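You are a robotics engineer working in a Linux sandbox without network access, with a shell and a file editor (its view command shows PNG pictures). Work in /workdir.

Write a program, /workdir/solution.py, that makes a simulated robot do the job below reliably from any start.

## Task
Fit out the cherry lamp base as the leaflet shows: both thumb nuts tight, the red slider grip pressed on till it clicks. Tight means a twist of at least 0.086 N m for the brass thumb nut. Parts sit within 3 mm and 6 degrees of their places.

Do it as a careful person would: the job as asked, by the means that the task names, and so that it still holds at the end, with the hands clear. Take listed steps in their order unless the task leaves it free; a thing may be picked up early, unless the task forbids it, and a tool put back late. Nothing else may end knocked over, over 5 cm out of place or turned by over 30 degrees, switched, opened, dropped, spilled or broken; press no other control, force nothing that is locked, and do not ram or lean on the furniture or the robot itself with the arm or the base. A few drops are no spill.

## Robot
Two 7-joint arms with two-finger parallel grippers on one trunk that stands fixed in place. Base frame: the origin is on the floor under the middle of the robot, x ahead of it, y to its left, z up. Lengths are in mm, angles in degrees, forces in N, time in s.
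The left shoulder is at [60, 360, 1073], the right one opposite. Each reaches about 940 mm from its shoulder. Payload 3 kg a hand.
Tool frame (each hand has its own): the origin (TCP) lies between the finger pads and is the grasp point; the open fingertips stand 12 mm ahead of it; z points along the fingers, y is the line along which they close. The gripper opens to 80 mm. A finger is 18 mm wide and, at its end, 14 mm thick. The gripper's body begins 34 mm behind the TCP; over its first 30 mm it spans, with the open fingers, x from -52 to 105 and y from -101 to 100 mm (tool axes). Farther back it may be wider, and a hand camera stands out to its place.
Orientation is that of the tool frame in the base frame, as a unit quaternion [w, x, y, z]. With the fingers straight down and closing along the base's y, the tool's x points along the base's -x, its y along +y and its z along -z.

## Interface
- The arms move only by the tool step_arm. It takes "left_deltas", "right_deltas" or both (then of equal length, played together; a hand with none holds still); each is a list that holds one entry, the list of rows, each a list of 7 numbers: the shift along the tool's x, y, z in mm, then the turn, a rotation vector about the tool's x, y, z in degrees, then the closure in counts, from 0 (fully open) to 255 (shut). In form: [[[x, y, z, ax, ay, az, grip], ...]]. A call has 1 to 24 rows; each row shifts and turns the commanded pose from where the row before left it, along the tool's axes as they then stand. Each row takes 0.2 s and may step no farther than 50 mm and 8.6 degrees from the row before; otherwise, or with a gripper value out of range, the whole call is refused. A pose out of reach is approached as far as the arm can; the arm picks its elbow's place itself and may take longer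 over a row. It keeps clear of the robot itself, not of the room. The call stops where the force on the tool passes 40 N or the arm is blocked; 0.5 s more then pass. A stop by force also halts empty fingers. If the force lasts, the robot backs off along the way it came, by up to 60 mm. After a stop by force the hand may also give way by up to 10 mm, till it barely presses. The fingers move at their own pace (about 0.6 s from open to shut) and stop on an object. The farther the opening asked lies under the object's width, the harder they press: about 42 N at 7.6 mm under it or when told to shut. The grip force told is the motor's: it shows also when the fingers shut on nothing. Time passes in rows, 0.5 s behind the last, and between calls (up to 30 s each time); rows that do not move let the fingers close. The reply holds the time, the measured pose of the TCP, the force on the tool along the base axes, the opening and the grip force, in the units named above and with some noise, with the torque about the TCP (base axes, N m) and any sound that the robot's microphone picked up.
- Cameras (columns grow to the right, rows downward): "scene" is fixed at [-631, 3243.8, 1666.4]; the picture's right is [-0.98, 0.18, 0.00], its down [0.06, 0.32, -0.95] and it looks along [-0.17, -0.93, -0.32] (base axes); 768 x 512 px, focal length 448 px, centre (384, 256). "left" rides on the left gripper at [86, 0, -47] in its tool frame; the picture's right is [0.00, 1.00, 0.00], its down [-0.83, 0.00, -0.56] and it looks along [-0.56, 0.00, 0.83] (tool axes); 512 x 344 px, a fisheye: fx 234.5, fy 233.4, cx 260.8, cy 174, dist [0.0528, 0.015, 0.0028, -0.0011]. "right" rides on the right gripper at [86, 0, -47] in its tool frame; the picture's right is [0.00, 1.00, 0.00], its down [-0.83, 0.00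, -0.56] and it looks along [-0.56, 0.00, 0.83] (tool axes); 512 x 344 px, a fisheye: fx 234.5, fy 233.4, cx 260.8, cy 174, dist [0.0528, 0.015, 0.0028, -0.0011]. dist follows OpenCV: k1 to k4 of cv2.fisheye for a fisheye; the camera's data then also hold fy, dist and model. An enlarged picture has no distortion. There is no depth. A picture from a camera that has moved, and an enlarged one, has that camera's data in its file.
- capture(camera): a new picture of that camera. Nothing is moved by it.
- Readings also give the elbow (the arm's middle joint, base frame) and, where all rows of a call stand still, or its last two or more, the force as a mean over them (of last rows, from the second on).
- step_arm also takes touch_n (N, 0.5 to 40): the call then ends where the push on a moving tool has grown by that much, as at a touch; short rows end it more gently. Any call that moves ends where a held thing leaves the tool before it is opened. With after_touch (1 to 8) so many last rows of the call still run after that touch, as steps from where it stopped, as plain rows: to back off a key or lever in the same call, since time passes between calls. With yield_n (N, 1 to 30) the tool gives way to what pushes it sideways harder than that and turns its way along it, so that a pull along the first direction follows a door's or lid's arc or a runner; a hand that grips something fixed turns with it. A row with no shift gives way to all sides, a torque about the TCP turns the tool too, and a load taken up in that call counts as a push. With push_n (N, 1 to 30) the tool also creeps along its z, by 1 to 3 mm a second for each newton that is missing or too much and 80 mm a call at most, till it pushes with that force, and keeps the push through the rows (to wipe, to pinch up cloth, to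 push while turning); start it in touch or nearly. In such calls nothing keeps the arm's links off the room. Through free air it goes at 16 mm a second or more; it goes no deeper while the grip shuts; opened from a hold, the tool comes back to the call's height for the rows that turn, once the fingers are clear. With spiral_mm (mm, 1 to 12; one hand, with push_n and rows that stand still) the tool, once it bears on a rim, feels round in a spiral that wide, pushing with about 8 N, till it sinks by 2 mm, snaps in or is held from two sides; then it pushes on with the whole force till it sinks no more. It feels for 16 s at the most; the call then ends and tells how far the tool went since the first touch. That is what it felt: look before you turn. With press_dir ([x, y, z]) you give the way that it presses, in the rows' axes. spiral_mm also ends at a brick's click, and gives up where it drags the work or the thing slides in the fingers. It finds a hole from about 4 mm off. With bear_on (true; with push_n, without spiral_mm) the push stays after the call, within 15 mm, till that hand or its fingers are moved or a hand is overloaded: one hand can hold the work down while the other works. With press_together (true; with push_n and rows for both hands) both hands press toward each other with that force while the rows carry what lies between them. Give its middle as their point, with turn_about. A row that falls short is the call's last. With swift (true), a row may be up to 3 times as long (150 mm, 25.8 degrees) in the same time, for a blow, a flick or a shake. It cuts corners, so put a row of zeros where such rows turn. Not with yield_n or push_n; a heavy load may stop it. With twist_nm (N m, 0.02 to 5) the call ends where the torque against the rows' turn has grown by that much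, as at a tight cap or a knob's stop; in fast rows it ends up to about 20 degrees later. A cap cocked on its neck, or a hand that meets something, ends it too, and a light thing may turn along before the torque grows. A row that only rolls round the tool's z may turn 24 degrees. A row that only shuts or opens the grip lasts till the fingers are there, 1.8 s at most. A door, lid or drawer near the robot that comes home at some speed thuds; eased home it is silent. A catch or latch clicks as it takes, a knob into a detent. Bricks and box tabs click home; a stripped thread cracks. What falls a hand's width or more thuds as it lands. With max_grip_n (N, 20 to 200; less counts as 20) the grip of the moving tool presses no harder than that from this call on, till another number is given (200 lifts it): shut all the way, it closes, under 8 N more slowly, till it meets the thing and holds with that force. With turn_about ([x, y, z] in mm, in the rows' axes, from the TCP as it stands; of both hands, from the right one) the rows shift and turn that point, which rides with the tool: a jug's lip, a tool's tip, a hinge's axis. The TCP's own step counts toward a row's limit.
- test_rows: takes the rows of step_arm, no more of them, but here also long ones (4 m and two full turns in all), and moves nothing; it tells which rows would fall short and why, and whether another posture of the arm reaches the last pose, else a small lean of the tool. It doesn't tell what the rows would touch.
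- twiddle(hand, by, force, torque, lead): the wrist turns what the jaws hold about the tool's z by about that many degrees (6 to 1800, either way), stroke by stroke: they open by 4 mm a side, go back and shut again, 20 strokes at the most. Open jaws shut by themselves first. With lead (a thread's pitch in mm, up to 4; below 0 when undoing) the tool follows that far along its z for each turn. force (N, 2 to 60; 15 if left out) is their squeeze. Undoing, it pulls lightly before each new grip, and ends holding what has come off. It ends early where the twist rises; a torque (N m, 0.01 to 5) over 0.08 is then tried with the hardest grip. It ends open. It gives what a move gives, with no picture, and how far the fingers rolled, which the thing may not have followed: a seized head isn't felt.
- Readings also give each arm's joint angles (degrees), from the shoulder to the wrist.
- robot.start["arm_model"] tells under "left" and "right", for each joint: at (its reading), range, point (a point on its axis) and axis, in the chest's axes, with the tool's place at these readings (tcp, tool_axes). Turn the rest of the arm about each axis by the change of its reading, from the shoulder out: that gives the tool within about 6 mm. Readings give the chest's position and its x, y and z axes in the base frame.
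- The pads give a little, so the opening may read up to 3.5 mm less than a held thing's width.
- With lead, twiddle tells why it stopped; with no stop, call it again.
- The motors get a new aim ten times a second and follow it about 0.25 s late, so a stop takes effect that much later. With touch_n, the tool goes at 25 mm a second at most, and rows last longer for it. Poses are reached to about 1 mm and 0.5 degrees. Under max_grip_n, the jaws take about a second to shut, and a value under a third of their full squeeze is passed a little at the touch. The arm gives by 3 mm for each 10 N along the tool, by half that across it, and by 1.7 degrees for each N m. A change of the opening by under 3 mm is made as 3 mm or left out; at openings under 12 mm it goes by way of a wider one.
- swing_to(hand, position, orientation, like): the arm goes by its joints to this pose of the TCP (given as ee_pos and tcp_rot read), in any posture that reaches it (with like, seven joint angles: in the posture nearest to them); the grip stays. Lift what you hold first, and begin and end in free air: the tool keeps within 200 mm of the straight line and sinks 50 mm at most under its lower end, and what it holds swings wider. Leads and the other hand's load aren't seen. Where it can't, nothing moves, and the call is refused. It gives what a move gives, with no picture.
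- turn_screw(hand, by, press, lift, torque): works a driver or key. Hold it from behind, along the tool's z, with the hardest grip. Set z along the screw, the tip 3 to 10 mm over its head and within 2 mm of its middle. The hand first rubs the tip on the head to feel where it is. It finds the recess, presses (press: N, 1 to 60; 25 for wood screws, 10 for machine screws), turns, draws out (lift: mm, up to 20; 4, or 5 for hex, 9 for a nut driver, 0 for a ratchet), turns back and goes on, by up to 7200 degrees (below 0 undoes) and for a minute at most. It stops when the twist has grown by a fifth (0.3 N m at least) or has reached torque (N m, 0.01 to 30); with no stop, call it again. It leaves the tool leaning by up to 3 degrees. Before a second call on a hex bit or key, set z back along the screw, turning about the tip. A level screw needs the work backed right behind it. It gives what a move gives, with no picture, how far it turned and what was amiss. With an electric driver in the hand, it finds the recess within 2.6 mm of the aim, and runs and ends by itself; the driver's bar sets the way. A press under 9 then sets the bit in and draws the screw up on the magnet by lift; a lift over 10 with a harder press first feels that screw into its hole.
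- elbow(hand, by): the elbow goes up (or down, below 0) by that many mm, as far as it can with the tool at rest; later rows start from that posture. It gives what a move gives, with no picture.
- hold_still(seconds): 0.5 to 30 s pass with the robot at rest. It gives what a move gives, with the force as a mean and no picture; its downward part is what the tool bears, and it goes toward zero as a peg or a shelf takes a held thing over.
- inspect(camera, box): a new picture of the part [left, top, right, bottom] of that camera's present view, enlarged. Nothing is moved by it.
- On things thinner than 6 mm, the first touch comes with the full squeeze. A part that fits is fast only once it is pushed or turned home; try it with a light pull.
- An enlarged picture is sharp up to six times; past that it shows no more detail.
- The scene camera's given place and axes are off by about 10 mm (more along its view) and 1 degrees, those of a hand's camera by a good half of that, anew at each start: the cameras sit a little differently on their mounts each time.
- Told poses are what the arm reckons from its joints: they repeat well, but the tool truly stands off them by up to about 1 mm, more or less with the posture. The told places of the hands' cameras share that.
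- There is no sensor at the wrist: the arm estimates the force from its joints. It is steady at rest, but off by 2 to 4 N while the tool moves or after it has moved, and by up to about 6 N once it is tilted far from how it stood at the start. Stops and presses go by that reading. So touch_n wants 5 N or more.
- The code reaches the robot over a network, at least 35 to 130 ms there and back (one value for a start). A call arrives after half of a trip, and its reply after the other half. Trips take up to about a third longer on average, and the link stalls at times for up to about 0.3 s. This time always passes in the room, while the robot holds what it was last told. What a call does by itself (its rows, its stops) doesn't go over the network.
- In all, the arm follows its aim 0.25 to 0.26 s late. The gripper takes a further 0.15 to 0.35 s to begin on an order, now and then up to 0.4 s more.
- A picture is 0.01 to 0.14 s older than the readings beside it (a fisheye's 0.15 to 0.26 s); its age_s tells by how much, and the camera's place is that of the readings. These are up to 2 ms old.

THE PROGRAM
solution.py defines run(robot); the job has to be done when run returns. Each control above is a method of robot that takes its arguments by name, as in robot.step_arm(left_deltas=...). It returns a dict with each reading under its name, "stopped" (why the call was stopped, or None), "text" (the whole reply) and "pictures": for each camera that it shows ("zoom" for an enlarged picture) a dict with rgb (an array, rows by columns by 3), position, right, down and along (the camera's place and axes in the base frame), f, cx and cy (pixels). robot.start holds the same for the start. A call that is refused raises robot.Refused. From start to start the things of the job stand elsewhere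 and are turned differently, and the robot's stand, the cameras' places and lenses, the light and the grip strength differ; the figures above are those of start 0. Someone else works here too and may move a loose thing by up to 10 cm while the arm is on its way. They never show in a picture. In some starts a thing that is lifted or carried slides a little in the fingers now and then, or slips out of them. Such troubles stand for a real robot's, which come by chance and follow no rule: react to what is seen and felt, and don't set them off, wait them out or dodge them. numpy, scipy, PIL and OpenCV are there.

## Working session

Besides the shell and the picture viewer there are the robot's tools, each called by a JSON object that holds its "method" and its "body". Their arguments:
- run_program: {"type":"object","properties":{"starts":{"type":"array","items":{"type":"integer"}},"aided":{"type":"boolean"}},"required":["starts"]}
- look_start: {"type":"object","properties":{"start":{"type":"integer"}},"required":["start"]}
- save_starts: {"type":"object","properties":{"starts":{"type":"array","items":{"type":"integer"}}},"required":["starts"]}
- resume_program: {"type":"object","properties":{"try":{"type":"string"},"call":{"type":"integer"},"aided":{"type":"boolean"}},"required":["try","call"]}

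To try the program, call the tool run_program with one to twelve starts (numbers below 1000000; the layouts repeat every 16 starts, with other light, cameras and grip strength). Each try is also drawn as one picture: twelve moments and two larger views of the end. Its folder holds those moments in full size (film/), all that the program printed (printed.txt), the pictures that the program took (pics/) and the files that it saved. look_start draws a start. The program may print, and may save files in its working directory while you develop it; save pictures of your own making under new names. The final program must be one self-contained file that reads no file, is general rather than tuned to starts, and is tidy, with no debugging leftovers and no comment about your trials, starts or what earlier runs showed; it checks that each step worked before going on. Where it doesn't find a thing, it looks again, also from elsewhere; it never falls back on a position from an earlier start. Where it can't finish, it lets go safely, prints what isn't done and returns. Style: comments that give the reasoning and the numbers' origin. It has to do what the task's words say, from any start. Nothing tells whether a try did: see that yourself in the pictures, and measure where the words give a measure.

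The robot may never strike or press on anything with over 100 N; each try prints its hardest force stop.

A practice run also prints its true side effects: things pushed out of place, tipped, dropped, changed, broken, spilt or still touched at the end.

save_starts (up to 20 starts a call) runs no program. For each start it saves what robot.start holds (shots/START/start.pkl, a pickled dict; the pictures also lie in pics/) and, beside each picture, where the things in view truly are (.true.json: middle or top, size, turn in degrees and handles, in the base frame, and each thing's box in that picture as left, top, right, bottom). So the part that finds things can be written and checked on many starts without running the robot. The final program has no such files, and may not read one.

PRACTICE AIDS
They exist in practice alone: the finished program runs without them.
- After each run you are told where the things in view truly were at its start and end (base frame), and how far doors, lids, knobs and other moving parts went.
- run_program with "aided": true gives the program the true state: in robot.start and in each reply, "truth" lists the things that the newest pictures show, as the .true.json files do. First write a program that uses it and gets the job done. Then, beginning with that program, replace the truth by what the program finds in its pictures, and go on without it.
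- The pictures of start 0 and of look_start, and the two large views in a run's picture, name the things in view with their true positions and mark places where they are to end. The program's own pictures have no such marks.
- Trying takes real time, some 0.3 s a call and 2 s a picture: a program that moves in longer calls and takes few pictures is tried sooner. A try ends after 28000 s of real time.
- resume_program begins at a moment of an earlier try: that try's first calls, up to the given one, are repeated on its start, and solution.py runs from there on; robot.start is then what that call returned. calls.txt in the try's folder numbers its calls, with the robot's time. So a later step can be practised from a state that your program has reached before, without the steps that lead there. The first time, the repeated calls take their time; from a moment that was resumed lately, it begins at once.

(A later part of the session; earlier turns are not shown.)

```bash
cd /workdir/dev; wc -l p*.py x_log.py; cat build.sh; cat p1_shapes.py
```

```text
   373 p1_shapes.py
   392 p2_vision.py
   242 p3_arm.py
   207 p4_room.py
   326 p5_survey.py
   151 p6_plan.py
   378 p7_job.py
    46 x_log.py
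  2115 total
#!/bin/bash
# usage: build.sh [extra.py ...]   (extra files are appended: test code)
cd /workdir/dev
cat p1_shapes.py > ../solution.py
for f in p2_vision.py p3_arm.py p4_room.py p5_survey.py p6_plan.py p7_job.py "$@"; do [ -f $f ] && { echo >> ../solution.py; cat $f >> ../solution.py; }; done
python -c "import ast;ast.parse(open('/workdir/solution.py').read())" && wc -l ../solution.py
"""Fit out the cherry lamp base in the leaflet's order.

Liner into the pocket, dimmer module on the studs, insert over the module, switch plate,
two thumb nuts, slider grip, dome on the post.

Everything is found by laying wire models of the parts over the hand cameras' pictures:
sharp edges survive the arms' deep shadows and the colour casts, which brightness does not.
Lengths are in mm, angles in degrees, poses are 4 x 4 matrices in the base frame.
"""
from collections import namedtuple
from itertools import product

import cv2
import numpy as np
from scipy import ndimage
from scipy.spatial import cKDTree
from scipy.spatial.transform import Rotation

inv = np.linalg.inv
norm = np.linalg.norm


class Trouble(Exception):
    """A step did not work; the text says what was seen or felt."""


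class Refusal(Trouble):
    """The robot refused a call; nothing has moved."""


# ------------------------------------------------------------------------------ poses

def turn(vector):
    return cv2.Rodrigues(np.radians(np.asarray(vector, float)))[0]


def turn_vector(matrix):
    return Rotation.from_matrix(matrix).as_rotvec(degrees=True)


def frame(place=(0, 0, 0), axes=np.eye(3)):
    pose = np.eye(4)
    pose[:3, :3], pose[:3, 3] = axes, place
    return pose


def flat(x, y, z, yaw=0.0):
    return frame((x, y, z), turn((0, 0, yaw)))


def nudge(six):
    """The pose given by a shift and a rotation vector."""
    return frame(six[:3], turn(six[3:]))


def apply(pose, points):
    return np.asarray(points, float) @ pose[:3, :3].T + pose[:3, 3]


def raised(pose, by):
    return frame((0, 0, by)) @ pose


def upright(poses):
    """Frames with the same origins and y axes, turned about y till z is as near vertical as can be."""
    across = poses[..., :3, 1]
    level = np.cross(across, (0, 0, 1)) + 1e-9
    level /= norm(level, axis=-1, keepdims=True)
    result = np.array(poses)
    result[..., :3, 0], result[..., :3, 2] = level, np.cross(level, across)
    return result


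def backed(hands, by):
    """Hands drawn upward, square to the line of their pads, so that the fingers graze nothing between them."""
    result = np.array(hands)
    result[..., :3, 3] += by * upright(hands)[..., :3, 2]
    return result


def yaw_of(pose):
    return np.degrees(np.arctan2(pose[1, 0] - pose[0, 1], pose[0, 0] + pose[1, 1]))


def tilt_of(pose):
    return np.degrees(np.arccos(np.clip(pose[..., 2, 2], -1, 1)))


def wrap(angle, period=360.0):
    return (angle + period / 2) % period - period / 2


def hand_down(place, yaw=0.0, lean=0.0):
    """Fingers down, the camera looking toward `yaw`, the fingers swung that way by `lean`."""
    return frame(place, turn((0, 0, yaw)) @ turn((0, -lean, 0)) @ np.diag([-1.0, 1, -1]))


# ------------------------------------------------------------------------------ wire models

class Shape:
    """Short pieces of edge, five points each, and the solids that can hide them."""

    ALONG = np.linspace(0.15, 0.85, 5)

    def __init__(self):
        self.pieces, self.boxes, self.cylinders = [], [], []
        self.slopes = []        # points of upper faces that the solids only roughly follow

    def line(self, start, end, step=6.0):
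        start, end = np.array(start, float), np.array(end, float)
        count = max(1, round(norm(end - start) / step))
        share = (np.arange(count)[:, None] + self.ALONG) / count
        self.pieces += list(start + share[..., None] * (end - start))

    def outline(self, hx, hy, z, step=6.0):
        corners = [(-hx, -hy, z), (hx, -hy, z), (hx, hy, z), (-hx, hy, z)]
        for i in range(4):
            self.line(corners[i - 1], corners[i], step)

    def uprights(self, hx, hy, low, high, step=6.0):
        for x in (-hx, hx):
            for y in (-hy, hy):
                self.line((x, y, low), (x, y, high), step)

    def ring(self, radius, z, count, x=0.0, y=0.0):
        angle = (np.arange(count)[:, None] + self.ALONG) / count * 2 * np.pi
        self.pieces += list(np.stack(
            [x + radius * np.cos(angle), y + radius * np.sin(angle), z + 0 * angle], -1))

    def solid(self, low, high):
        self.boxes.append(np.sort([low, high], axis=0).astype(float))

    def block(self, hx, hy, low, high, step=6.0):
        self.outline(hx, hy, low, step)
        self.outline(hx, hy, high, step)
        self.uprights(hx, hy, low, high, step)
        self.solid((-hx, -hy, low), (hx, hy, high))

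    def walls(self, hx, hy, inner_x, inner_y, low, high):
        for side in (-1, 1):
            self.solid((side * inner_x, -hy, low), (side * hx, hy, high))
            self.solid((-hx, side * inner_y, low), (hx, side * hy, high))

    def cylinder(self, radius, low, high, side_pieces, x=0.0, y=0.0):
        self.cylinders.append((x, y, radius, low, high, side_pieces))

    def add(self, other, place):
        self.pieces += [piece + place for piece in other.pieces]
        self.boxes += [box + place for box in other.boxes]
        for x, y, radius, low, high, count in other.cylinders:
            self.cylinder(radius, low + place[2], high + place[2], count, x + place[0], y + place[1])

    def edges(self, eye):
        """All pieces, with the cylinders' flanks as they appear from `eye`."""
        pieces = list(self.pieces)
        for x, y, radius, low, high, count in self.cylinders:
            toward = np.arctan2(eye[1] - y, eye[0] - x)
            aside = np.arccos(min(radius / np.hypot(eye[0] - x, eye[1] - y), 1))
            z = low + (high - low) * (np.arange(count)[:, None] + self.ALONG) / max(count, 1)
            for angle in (toward - aside, toward + aside):
                pieces += list(np.stack([x + radius * np.cos(angle) + 0 * z,
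                                         y + radius * np.sin(angle) + 0 * z, z], -1))
        return np.array(pieces)

    def hides(self, points, eye, grow=-0.35):
        """Which points a solid screens from `eye`; shrunk a little, it spares its own edges."""
        ray = eye - points
        ray = np.where(abs(ray) < 1e-6, 1e-6, ray)
        hidden = np.zeros(points.shape[:-1], bool)
        for low, high in self.boxes:
            a, b = (low - grow - points) / ray, (high + grow - points) / ray
            hidden |= np.minimum(a, b).max(-1).clip(0) < np.maximum(a, b).min(-1).clip(None, 1)
        for x, y, radius, low, high, _ in self.cylinders:
            off = points[..., :2] - (x, y)
            square, mixed = (ray[..., :2] ** 2).sum(-1), (off * ray[..., :2]).sum(-1)
            root = np.sqrt((mixed ** 2 - square * ((off ** 2).sum(-1) - (radius + grow) ** 2)).clip(0))
            a, b = (low - grow - points[..., 2]) / ray[..., 2], (high + grow - points[..., 2]) / ray[..., 2]
            enter = np.maximum((-mixed - root) / square, np.minimum(a, b)).clip(0)
            hidden |= enter < np.minimum((root - mixed) / square, np.maximum(a, b)).clip(None, 1)
        return hidden

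    def tops(self, step=5.0):
        """Points on the upper faces of the solids, for keeping the hand clear of them."""
        points = list(self.slopes)
        for low, high in self.boxes:
            xs, ys = (np.linspace(low[i], high[i], int((high[i] - low[i]) / step) + 2) for i in (0, 1))
            points += [(x, y, high[2]) for x in xs for y in ys]
        for x, y, radius, _, high, _ in self.cylinders:
            points += [(x + r * np.cos(a), y + r * np.sin(a), high)
                       for r in (radius / 2, radius) for a in np.arange(0, 2 * np.pi, min(step / r, 1))]
        return np.array(points)


# The sizes below are those of the kit, measured by triangulation to about 0.2 mm.
# A part's origin is the middle of its underside.
BENCH_Z = 740.3
MAT_HALF = (190.0, 292.5)
BENCH_FRONT, BENCH_END = -210.0, -337.5     # from the mat's middle; a wall abuts that end
BASE_HEIGHT = 45.3
STUD_X, STUD_TOP = 46.1, 12.0
POST_Y, POST_TOP = 76.1, 44.4
PLATE_STEPS = ((63.9, 39.6, 1.9), (60.6, 36.5, 3.8), (57.2, 33.3, 5.7), (53.9, 30.1, 7.5))
PLATE_REST = 11.8                           # the plate waits on a block of this height


def bench_shape():
    """The grey mat and the bench's corner; x points away from the bench's front."""
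    shape = Shape()
    shape.outline(*MAT_HALF, 0, 25)
    shape.line((BENCH_FRONT, BENCH_END, 0), (BENCH_FRONT, 400, 0), 25)
    shape.line((BENCH_FRONT, BENCH_END, 0), (250, BENCH_END, 0), 25)
    return shape


def base_shape():
    """Origin in the middle of the pocket's mouth, x along the studs, y toward the post."""
    shape = Shape()
    pocket_x, pocket_y, front, back = 34.25, 22.2, -53.8, 106.1
    profile = ((85, 0), (100, -6), (120, -19), (139.7, -37))
    shape.outline(pocket_x, pocket_y, -29.5)
    shape.uprights(pocket_x, pocket_y, -29.5, 0)
    for side in (-1, 1):
        shape.line((-pocket_x, side * pocket_y, 0), (pocket_x, side * pocket_y, 0))
        shape.line((side * 56.4, -12, 0), (side * 56.4, 12, 0))
        for other in (-1, 1):
            shape.line((side * pocket_x, other * 12, 0), (side * pocket_x, other * pocket_y, 0))
            shape.line((side * pocket_x, other * 12, 0), (side * 56.4, other * 12, 0))
        shape.cylinder(2.05, -1.5, STUD_TOP, 3, side * STUD_X)
        shape.ring(1.75, STUD_TOP, 6, side * STUD_X)
        shape.line((side * 139.7, front, -37), (side * 139.7, back, -37), 16)
        shape.solid((side * pocket_x, front, -BASE_HEIGHT), (side * 92, back, -1.5))
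        for x, z in profile[1:]:
            shape.solid((side * 85, front, -BASE_HEIGHT), (side * x, back, z))
        for x in np.arange(85, 140, 1.4):
            z = np.interp(x, *np.transpose(profile))
            shape.slopes += [(side * x, y, z) for y in np.arange(front, back, 1.4)]
    for y, pocket_side in ((front, -pocket_y), (back, pocket_y)):
        shape.line((-82, y, 0), (82, y, 0), 10)
        shape.line((-139, y, -BASE_HEIGHT), (139, y, -BASE_HEIGHT), 20)
        shape.solid((-85, y, -BASE_HEIGHT), (85, pocket_side, 0))
    shape.cylinder(4.9, 0, POST_TOP, 6, 0, POST_Y)
    shape.ring(4.4, POST_TOP, 10, 0, POST_Y)
    shape.ring(4.9, 0, 10, 0, POST_Y)
    return shape


def liner_shape():
    shape = Shape()
    for hx, hy, z in ((33.5, 21.3, 0), (33.5, 21.3, 26.5), (30.5, 18.6, 26.5)):
        shape.outline(hx, hy, z)
    shape.uprights(33.4, 21.2, 0, 26.5)
    shape.walls(33.5, 21.3, 30.5, 18.6, 0, 26.5)
    shape.solid((-33.5, -21.3, 0), (33.5, 21.3, 2))
    return shape


def module_shape():
    shape = Shape()
    shape.block(28.1, 16.1, 0, 19.5)            # housing
    shape.block(28.0, 12.06, 21.8, 30.8)        # head
    shape.block(1.9, 4.0, 30.8, 39.4, 4)        # slider stem
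    shape.outline(14.1, 1.3, 30.8)              # its track
    shape.outline(55.0, 10.8, 21.8)             # yoke
    shape.solid((-55, -10.8, 20.3), (55, 10.8, 21.8))
    for side in (-1, 1):
        shape.ring(2.87, 21.8, 8, side * STUD_X)
    return shape


def stem_shape():
    """What shows of the slider's stem through the insert, in the lamp base's frame."""
    shape = Shape()
    shape.outline(1.9, 4.0, 17.6, 2)
    shape.uprights(1.9, 4.0, 11, 17.6, 2)
    shape.solid((-1.9, -4.0, 9), (1.9, 4.0, 17.6))
    return shape


def insert_shape():
    shape = Shape()
    shape.block(33.4, 17.2, 0, 9.9)
    shape.outline(14.0, 4.8, 9.9, 4)
    return shape


def plate_shape():
    shape = Shape()
    for hx, hy, z in PLATE_STEPS:
        shape.outline(hx, hy, z, 8)
        shape.walls(hx, hy, 34.2, 18.05, 0, z)
    shape.outline(34.2, 18.05, 7.5, 4)
    shape.outline(34.2, 18.05, 0)
    for side in (-1, 1):
        shape.ring(2.84, 7.5, 10, side * STUD_X)
    return shape


def nut_shape():
    shape = Shape()
    shape.cylinder(7.9, 0, 10.7, 3)
    for radius, z, count in ((7.8, 0, 14), (7.25, 10.7, 14), (2.33, 10.7, 10)):
        shape.ring(radius, z, count)
    return shape


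def grip_shape():
    shape = Shape()
    shape.block(5.95, 13.35, 0, 12.7, 4)
    shape.outline(2.6, 4.7, 0, 2)       # the socket for the stem
    return shape


def dome_shape():
    shape = Shape()
    shape.cylinder(23.6, 0, 22.5, 4)
    for radius, z in ((19, 29), (13, 33.5), (8.1, 37)):
        shape.cylinder(radius, 22.5, z, 0)
    for radius, z, count in ((23.6, 0, 24), (23.95, 22.5, 24), (8.1, 34.7, 10), (8.1, 37, 14), (5.76, 37, 14)):
        shape.ring(radius, z, count)
    return shape


def finger_shape(opening):
    """Both fingers in the tool frame, with the edges that face the hand's camera."""
    shape = Shape()
    for side in (-1, 1):
        def at(x, outward, z):
            return x, side * (opening / 2 + outward), z
        shape.line(at(9, 9.4, -6), at(9, 9.4, 8), 3)            # black pad against grey finger
        shape.line(at(9, 14.2, -6), at(9, 14.2, 8), 3)          # finger's back
        shape.line(at(9, 2, 8.75), at(9, 13, 8.75), 3)          # tip
        shape.line(at(-9, 1, -5.95), at(-9, 8, -5.95), 2.5)     # pad's far upper edge
        shape.line(at(-9, 0.33, -5.5), at(-9, 0.33, -0.5), 2.5)
        shape.solid(at(-9, 0, -6), at(9, 14.2, 9.5))
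        shape.solid(at(-10, 7, -16), at(10, 21, -6))
        shape.solid(at(-11, 12, -36), at(11, 27, -16))
    return shape


class Body:
    """A wire model at a pose."""

    def __init__(self, shape, pose=None):
        self.shape, self.pose = shape, pose

    def hides(self, points, eye, grow=-0.35):
        back = inv(self.pose)
        return self.shape.hides(apply(back, points), apply(back, eye), grow)

    def edges(self, eye):
        return self.shape.edges(apply(inv(self.pose), eye))

    def tops(self, step=1.4):
        return apply(self.pose, self.shape.tops(step))

    def outline(self, margin):
        """Points of its edges, moved outward by `margin`."""
        points = apply(self.pose, np.array(self.shape.pieces)[:, 2])
        return np.concatenate([points + step for step in margin * np.r_[np.eye(3)[:2], -np.eye(3)[:2]]])


class Pivoted:
    """A body whose pose is that of another frame, in which the wire model stands at `inner`."""

    def __init__(self, shape, pose, inner):
        self.shape, self.pose, self.inner = shape, pose, inner

    def hides(self, points, eye, grow=-0.35):
        return Body(self.shape, self.pose @ self.inner).hides(points, eye, grow)

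    def edges(self, eye):
        return apply(self.inner, Body(self.shape, self.pose @ self.inner).edges(eye))
```

```bash
cd /workdir/dev; cat p2_vision.py
```

```text
# ------------------------------------------------------------------------------ pictures

BINS = 12       # edge directions that the coarse searches tell apart


class View:
    """A picture of a hand's camera. Its pose follows the arm's latest calibration."""

    def __init__(self, picture, arm, opening):
        self.data, self.arm, self.rgb = picture, arm, picture["rgb"]
        u, _, vt = np.linalg.svd(np.column_stack([picture[k] for k in ("right", "down", "along")]))
        self.told = frame(picture["position"], u @ vt)
        self.opening = opening
        # In the logarithm an edge is as strong in shadow as in light; 12 damps the darkest grain.
        self.log = cv2.GaussianBlur(np.log(self.rgb.astype(np.float32) + 12), (0, 0), 0.8)

    @property
    def pose(self):
        return self.told @ self.arm.camera_error

    @property
    def tool(self):
        return self.told @ inv(self.arm.camera_mount)

    def fingers(self):
        return Body(finger_shape(self.opening), self.tool)

    def pixels(self, seen):
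        """Column and row of points given in the camera's frame."""
        x, y, z = seen[..., 0], seen[..., 1], seen[..., 2]
        data = self.data
        if "dist" in data:
            radius = np.hypot(x, y) + 1e-9
            angle = np.arctan2(radius, z)
            scale = angle * np.polyval([*data["dist"][::-1], 1], angle ** 2) / radius
        else:
            scale = 1 / np.maximum(z, 1e-3)
        return np.stack([data["f"] * scale * x + data["cx"],
                         data.get("fy", data["f"]) * scale * y + data["cy"]], -1) - 0.5

    def project(self, points):
        return self.pixels(apply(inv(self.pose), points))

    def inside(self, pixels, border=3):
        size = np.array(self.rgb.shape[1::-1])
        return ((pixels > border) & (pixels < size - 1 - border)).all(-1)

    def sees(self, points, bodies):
        eye = self.pose[:3, 3]
        seen = self.inside(self.project(points)) & ~self.fingers().hides(points, eye, 0.7)
        for body in bodies:
            seen &= ~body.hides(points, eye)
        return seen

    def sample(self, image, pixels):
        table = pixels.reshape(-1, pixels.shape[-2], 2).astype(np.float32)
        values = cv2.remap(image, table, None, cv2.INTER_LINEAR, borderMode=cv2.BORDER_REPLICATE)
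        return values.reshape(*pixels.shape[:-1], -1)

    def colours(self, points, bodies):
        points = points[self.sees(points, bodies)]
        return self.sample(self.log, self.project(points)[None])[0] if len(points) else np.zeros((0, 3))

    def crossings(self, pieces, reach):
        """For each piece (in pixels): its normal, and the offset and weight of the edges across it."""
        along = pieces[:, -1] - pieces[:, 0]
        along /= norm(along, axis=1, keepdims=True) + 1e-9
        normal = np.c_[-along[:, 1], along[:, 0]]
        steps = np.arange(-max(reach, 10) - 2, max(reach, 10) + 3)
        profile = self.sample(self.log, pieces[:, :, None] + steps[:, None] * normal[:, None, None]).mean(1)
        slope = norm(profile[:, 2:] - profile[:, :-2], axis=-1) / 2
        before, here, after = slope[:, :-2], slope[:, 1:-1], slope[:, 2:]
        offset = steps[2:-2] + 0.5 * (before - after) / np.minimum(before - 2 * here + after, -1e-9)
        # An edge counts once it stands out of the grain around it, and no more for being harsh.
        grain = np.maximum(3.5 * np.percentile(slope, 35, axis=1, keepdims=True), 0.01)
        peak = (here >= before) & (here > after) & (abs(steps[2:-2]) <= reach)
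        return normal, np.where(peak, offset, 0), peak * here ** 2 / (here ** 2 + grain ** 2)


def edge_field(log, floor=0.02):
    """Sharp edges as vectors of doubled angle, about 1 long; soft shadows give next to nothing."""
    fine = log - cv2.GaussianBlur(log, (0, 0), 3)
    gx, gy = (cv2.Sobel(fine, cv2.CV_32F, *order, scale=1 / 8) for order in ((1, 0), (0, 1)))
    xx, yy, xy = (cv2.GaussianBlur(cv2.transform(p, np.ones((1, 3))), (0, 0), 0.7)
                  for p in (gx * gx, gy * gy, gx * gy))
    total = xx + yy
    level = total + floor ** 2 + 0.7 * cv2.GaussianBlur(total, (0, 0), 2.5)
    return np.dstack([xx - yy, 2 * xy]) / level[..., None] * 1.4


def direction_maps(field):
    angles = np.arange(BINS) * 2 * np.pi / BINS
    return [field[..., 0] * np.float32(np.cos(a)) + field[..., 1] * np.float32(np.sin(a)) for a in angles]


def direction_bin(along):
    return np.round((np.arctan2(along[..., 1], along[..., 0]) / np.pi + 0.5) * BINS).astype(int) % BINS


class Fit:
    """Moves one unknown pose, or a few, till the wire models lie on the pictures' edges.

    `free` pairs each body to be fitted with the spread of its pose (x, y, z and three turns,
    in its own axes). `others` only hide edges. With `camera`, the spread of the camera's
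    error, that is fitted too, and the fingers in `finger_views` serve as a known target.
    """

    def __init__(self, views, free, others=(), camera=None, finger_views=()):
        self.views, self.finger_views = list(views), list(finger_views)
        self.bodies = [body for body, _ in free]
        self.screens = self.bodies + list(others)
        self.arm = None if camera is None else (self.views + self.finger_views)[0].arm
        self.origins = [body.pose for body in self.bodies] + ([self.arm.camera_error] if self.arm else [])
        self.spread = np.array([spread for _, spread in free] + ([camera] if self.arm else []), float)
        self.state = np.zeros(self.spread.shape)      # in spreads, from the origins
        self.support = np.zeros(len(self.bodies) + 1)

    def put(self, state):
        self.state = state
        poses = [origin @ nudge(six) for origin, six in zip(self.origins, state * self.spread)]
        for body, pose in zip(self.bodies, poses):
            body.pose = pose
        if self.arm:
            self.arm.camera_error = poses[-1]

    def visible(self):
        """Yields view, body's number (-1 for the fingers), body and its pieces that show."""
        for view in self.views:
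            for number, body in enumerate(self.bodies):
                pieces = body.edges(view.pose[:3, 3])
                pieces = pieces[view.sees(apply(body.pose, pieces[:, ::2]), self.screens).all(1)]
                if len(pieces):
                    yield view, number, body, pieces
        for view in self.finger_views:
            body = view.fingers()
            pieces = np.array(body.shape.pieces)
            pieces = pieces[view.inside(view.project(apply(body.pose, pieces))).all(1)]
            if len(pieces):
                yield view, -1, body, pieces

    def linear(self, view, number, body, points):
        """The points in the camera's frame, and how they move with each unknown."""
        to_camera = inv(view.pose) @ body.pose
        seen = apply(to_camera, points)
        rates = np.zeros((*self.spread.shape, *seen.shape))

        def twists(p):
            return np.array([np.broadcast_to(e, p.shape) for e in np.eye(3)]
                            + [np.radians(np.cross(e, p)) for e in np.eye(3)])
        if number >= 0:
            rates[number] = twists(points) @ to_camera[:3, :3].T
        if self.arm:
            rates[-1] = -twists(seen)
        return seen, (rates * self.spread[..., None, None]).reshape(-1, *seen.shape)

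    def step(self, reach):
        """One round: look `reach` pixels across each piece, then narrow in on the edges found."""
        rates, offsets, weights, owners = [], [], [], []
        for view, number, body, pieces in self.visible():
            normal, offset, weight = view.crossings(view.project(apply(body.pose, pieces)), reach)
            seen, moves = self.linear(view, number, body, pieces[:, 2])
            rates.append(((view.pixels(seen + 0.01 * moves) - view.pixels(seen)) * normal).sum(-1).T * 100)
            offsets.append(offset)
            weights.append(weight)
            owners += [number] * len(pieces)
        if not rates:
            self.support[:] = 0
            return
        rate, offset, weight = (np.concatenate(a) for a in (rates, offsets, weights))
        rows, change = np.arange(len(rate)), np.zeros(rate.shape[1])
        for width in np.geomspace(max(reach / 2.5, 1.3), max(reach / 6, 1.0), 6):
            likely = weight * np.exp(-0.5 * ((offset - (rate @ change)[:, None]) / width) ** 2)
            best = likely.argmax(1)
            # Neighbouring pieces share their errors, so each counts as good to two widths only.
            trust = likely[rows, best] / (2 * width) ** 2
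            change = np.linalg.solve(rate.T @ (trust[:, None] * rate) + np.eye(len(change)),
                                     rate.T @ (trust * offset[rows, best]) - self.state.ravel())
        self.put(self.state + change.reshape(self.state.shape))
        for number in range(-1, len(self.bodies)):
            mine = likely[rows, best][np.equal(owners, number)]
            self.support[number] = mine.sum() / (len(mine) + 2)

    def refine(self, reach=8):
        """Returns the share of the first body's edges (else the fingers') that the pictures bear out."""
        while reach > 4:
            self.step(int(reach))
            reach *= 0.6
        self.step(4)
        self.step(3)
        return self.support[0]

    def search(self, draws=3000, keep=5):
        """Like refine, for a first guess that may be off by more than the gaps between edges."""
        random = np.random.default_rng(0)
        start = self.state
        trials = random.normal(size=(draws, self.state.size)) * random.uniform(0.2, 1.2, (draws, 1))
        looks, widest = [], 0
        for view, number, body, pieces in self.visible():
            seen, moves = self.linear(view, number, body, pieces[:, 2])
            ends = view.project(apply(body.pose, pieces[:, ::4]))
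            wander = norm(np.median(norm(view.pixels(seen + moves) - view.pixels(seen), axis=-1), axis=1))
            shrink = max(1.0, wander / 10)      # the search runs where a spread is 10 pixels at most
            small = cv2.resize(view.log, None, fx=1 / shrink, fy=1 / shrink, interpolation=cv2.INTER_AREA)
            maps = np.array([cv2.GaussianBlur(cv2.dilate(m, np.ones((3, 3))), (0, 0), 1)
                             for m in direction_maps(edge_field(small))])
            looks.append((view, seen, moves, direction_bin(ends[:, 1] - ends[:, 0]), maps, shrink))
            widest = max(widest, shrink)

        def score(trials):
            total = -0.1 * (trials ** 2).sum(1)
            for view, seen, moves, bins, maps, shrink in looks:
                cells = ((view.pixels(seen + np.tensordot(trials, moves, 1)) + 0.5) / shrink).astype(int)
                total += maps[bins, cells[..., 1].clip(0, maps.shape[1] - 1),
                              cells[..., 0].clip(0, maps.shape[2] - 1)].sum(1)
            return total
        leaders = trials[np.argsort(-score(trials))[:keep * 4]]
        for size in (0.3, 0.2, 0.1, 0.05):
            near = leaders[:, None] + size * random.normal(size=(len(leaders), 60, leaders.shape[1]))
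            near[:, 0] = leaders
            scores = score(near.reshape(-1, leaders.shape[1])).reshape(len(leaders), -1)
            leaders = near[np.arange(len(leaders)), scores.argmax(1)]
        results = []
        for trial in [0 * leaders[0], *leaders[np.argsort(-scores.max(1))[:keep]]]:
            self.put(start + trial.reshape(start.shape))
            support = self.refine(max(6, 2.5 * widest))
            results.append((support - 0.003 * (self.state ** 2).sum(), self.state))
        self.put(max(results, key=lambda result: result[0])[1])
        return self.refine(4)


class Plan:
    """A level grid on which pictures are laid at any height, as if seen from straight above."""

    COARSE = 8      # the projection is worked out for every eighth cell and interpolated

    def __init__(self, pose, x_range, y_range, cell):
        self.cell = cell
        self.pose = pose @ frame((x_range[0], y_range[0], 0))
        self.size = tuple(int((b - a) / cell / self.COARSE + 1) * self.COARSE for a, b in (x_range, y_range))
        self.cache = {}

    def place(self, column, row, z):
        return apply(self.pose, np.stack(np.broadcast_arrays(column * self.cell, row * self.cell, z), -1))

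    def lay(self, view, z, screens=()):
        """The picture's logarithm on the grid at height z, and where it is valid."""
        column, row = np.meshgrid(*(np.arange(0, n, self.COARSE) + (self.COARSE - 1) / 2 for n in self.size))
        points = self.place(column, row, z)
        pixels = view.project(points)
        valid = view.inside(pixels, 8) & ~view.fingers().hides(points, view.pose[:3, 3], 4)
        for body in screens:
            valid &= ~body.hides(points, view.pose[:3, 3])
        table = cv2.resize(pixels.clip(-999, 1999).astype(np.float32), self.size)
        return (cv2.remap(view.log, table, None, cv2.INTER_LINEAR, borderMode=cv2.BORDER_REPLICATE),
                cv2.resize(valid.astype(np.float32), self.size) > 0.9)

    def maps(self, views, z, screens):
        """Edges at height z, averaged over the views: those of other heights don't line up."""
        if z not in self.cache:
            total, count = np.zeros((*self.size[::-1], 2), np.float32), np.full(self.size[::-1], 0.3, np.float32)
            for view in views:
                image, valid = self.lay(view, z, screens)
                if valid.any():
                    x, y, w, h = cv2.boundingRect(valid.astype(np.uint8))
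                    part = np.s_[y:y + h, x:x + w]
                    total[part] += edge_field(image[part]) * valid[part][..., None]
                    count += valid
            self.cache[z] = cv2.GaussianBlur(total / count[..., None], (0, 0), 0.8)
        return direction_maps(self.cache[z])

    def matches(self, views, shape, z, yaws, count, screens=()):
        """The likeliest poses of a shape that stands level with its origin at height z."""
        pieces = np.array(shape.pieces)
        pieces = pieces[(np.ptp(pieces[..., 2], axis=1) < 0.1)
                        & ~shape.hides(pieces[:, 2], np.array([0, 0, 1e4]))]
        levels = np.round((pieces[:, 2, 2] + z) / 2).astype(int) * 2
        pad = int(norm(pieces[:, 2, :2], axis=1).max() / self.cell) + 2
        maps = {level: [cv2.copyMakeBorder(m, *[pad] * 4, cv2.BORDER_CONSTANT)
                        for m in self.maps(views, level, screens)] for level in set(levels)}
        width, height = self.size
        best, best_yaw = np.full((height, width), -1, np.float32), np.zeros((height, width), np.float32)
        for yaw in yaws:
            turned = pieces @ turn((0, 0, yaw)).T
            cells = np.round(turned[:, 2, :2] / self.cell).astype(int) + pad
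            score = np.zeros_like(best)
            for (x, y), way, level in zip(cells, direction_bin(turned[:, -1] - turned[:, 0]), levels):
                score += maps[level][way][y:y + height, x:x + width]
            best_yaw[score > best] = yaw
            best = np.maximum(best, score)
        found = []
        for _ in range(count):
            row, column = np.unravel_index(best.argmax(), best.shape)
            pose = self.pose @ flat(column * self.cell, row * self.cell, z, best_yaw[row, column])
            found.append((float(best[row, column]) / len(pieces), pose))
            cv2.circle(best, (int(column), int(row)), max(4, pad // 3), -1, -1)
        return found


class Hunt:
    """Finds a shape that may lie any way up, from the edges that the known bodies don't account for."""

    FACES = ((0, 0, 0),) * 4 + ((90, 0, 0), (-90, 0, 0), (0, 90, 0), (0, -90, 0), (180, 0, 0), (180, 0, 0))

    def __init__(self, views, shape, known):
        self.shape, self.looks = shape, []
        self.points = np.array(shape.pieces)[:, 2]
        self.middle = (self.points.min(0) + self.points.max(0)) / 2
        self.random = np.random.default_rng(0)
        for view in views:
            unknown = np.ones(view.log.shape[:2], np.float32)
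            for body in known:
                pieces = apply(body.pose, body.edges(view.pose[:3, 3]))
                ends = view.project(pieces[view.sees(pieces[:, ::2], known).all(1)][:, ::4])
                cv2.polylines(unknown, list((1.22 * ends - 0.22 * ends[:, ::-1]).round().astype(np.int32)), False, 0, 4)
            small, unknown = (cv2.resize(image, None, fx=0.5, fy=0.5, interpolation=cv2.INTER_AREA)
                              for image in (view.log, unknown))
            maps = np.array([cv2.GaussianBlur(cv2.dilate(m, np.ones((3, 3))), (0, 0), 1.2)
                             for m in direction_maps(edge_field(small) * unknown[..., None])])
            self.looks.append((view, np.pad(maps, ((0, 0), (1, 1), (1, 1)))))

    def scores(self, axes, places):
        """How well the shape, turned to `axes`, meets the edges with its middle at each of the places."""
        total = np.zeros(len(places))
        for view, maps in self.looks:
            eye = (view.pose[:3, 3] - places.mean(0)) @ axes + self.middle
            pieces = self.shape.edges(eye)
            pieces = pieces[~self.shape.hides(pieces[:, 2], eye)]
            pieces = (pieces[np.linspace(0, len(pieces) - 1, 32).astype(int)] - self.middle) @ axes.T
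            ends = view.project(pieces[:, ::4] + places.mean(0))
            seen = apply(inv(view.pose), places)[:, None] + pieces[:, 2] @ view.pose[:3, :3]
            cells = (view.pixels(seen.astype(np.float32)) / 2 + 1.25).astype(int)
            total += maps[direction_bin(ends[:, 1] - ends[:, 0]), cells[..., 1].clip(0, maps.shape[1] - 1),
                          cells[..., 0].clip(0, maps.shape[2] - 1)].mean(1)
        return total / len(self.looks)

    def best(self, axes, places):
        scores = self.scores(axes, places)
        return scores.max(), axes, places[scores.argmax()]

    def search(self, places, ground, draws=1500):
        """The likeliest poses: each face in turn lies on the ground, or is tipped up from it."""
        random, leaders = self.random, []
        for draw in range(draws):
            tipped = random.normal(size=3) * (1, 1, 0) * random.choice((0, 10, 20))
            axes = turn(tipped) @ turn((0, 0, random.uniform(0, 360))) @ turn(self.FACES[draw % len(self.FACES)])
            points = (self.points[::len(self.points) // 60 + 1] - self.middle) @ axes.T
            rest = (ground(places[:, None] + points) - points[:, 2]).max(1)
            leaders.append(self.best(axes, np.c_[places[:, :2], rest]))
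        around = np.array(list(product((-1, 0, 1), repeat=3)))
        for keep, size in ((120, 3.0), (60, 2.0), (30, 1.5), (20, 1.0), (12, 0.7)):
            leaders = sorted(leaders, key=lambda leader: -leader[0])[:keep]
            for i in list(range(keep)) * 12:
                _, axes, place = leaders[i]
                trial = self.best(turn(random.normal(size=3) * 2 * size) @ axes, place + size * around)
                leaders[i] = max(leaders[i], trial, key=lambda leader: leader[0])
        return [frame(place - axes @ self.middle, axes) for _, axes, place in leaders]


def stereo(first, second):
    """Points on the things that two pictures, taken a step apart, both show."""
    focal, width, height = 260.0, 720, 420
    step = second.pose[:3, 3] - first.pose[:3, 3]
    across = step / norm(step)
    down = np.cross(first.pose[:3, 2], across)
    down /= norm(down)
    axes = np.column_stack([across, down, np.cross(across, down)])
    column, row = np.meshgrid(np.arange(width) - width / 2, np.arange(height) - height / 2)
    rays = np.dstack([column / focal, row / focal, 1 + 0 * row]) @ axes.T
    images, valid = [], []
    for view in (first, second):
        eye = view.pose[:3, 3]
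        far = eye + 500 * cv2.resize(rays, None, fx=1 / 4, fy=1 / 4)
        pixels = view.project(far)
        fine = view.log - cv2.GaussianBlur(view.log, (0, 0), 4)     # drops the arm's moving shadow
        fine += 1.5 * (fine - fine.mean(2, keepdims=True))          # some things differ in hue only
        image = cv2.remap(fine, cv2.resize(pixels.astype(np.float32), (width, height)), None, cv2.INTER_LINEAR)
        shows = view.inside(pixels, 6) & ~view.fingers().hides(far, eye, 5)
        valid.append(cv2.resize(shows.astype(np.float32), (width, height)) > 0.99)
        images.append((128 + 100 * np.tanh(image * valid[-1][..., None] / 0.15)).astype(np.uint8))
    matcher = cv2.StereoSGBM_create(minDisparity=16, numDisparities=96, blockSize=5, P1=600, P2=3600,
                                    disp12MaxDiff=1, preFilterCap=40, uniquenessRatio=15,
                                    speckleWindowSize=30, speckleRange=1, mode=cv2.STEREO_SGBM_MODE_HH)
    shift = matcher.compute(*images).astype(np.float32) / 16
    # Only where both pictures show the same edge across the step is the depth really measured.
    table = np.dstack([column + width / 2 - shift, row + height / 2]).astype(np.float32)
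    a, b = (cv2.Sobel(image, cv2.CV_32F, 1, 0) for image in images)
    b = cv2.remap(b, table, None, cv2.INTER_LINEAR)
    ab, aa, bb = (cv2.GaussianBlur(p.sum(2), (0, 0), 1.5) for p in (a * b, a * a, b * b))
    good = (shift > 17) & valid[0] & (2 * ab > 0.8 * (aa + bb + 2 * np.median(aa[valid[0]])))
    good &= cv2.remap(valid[1].astype(np.uint8), table, None, cv2.INTER_NEAREST) > 0
    return first.pose[:3, 3] + rays[good] * (focal * norm(step) / shift[good, None])
```

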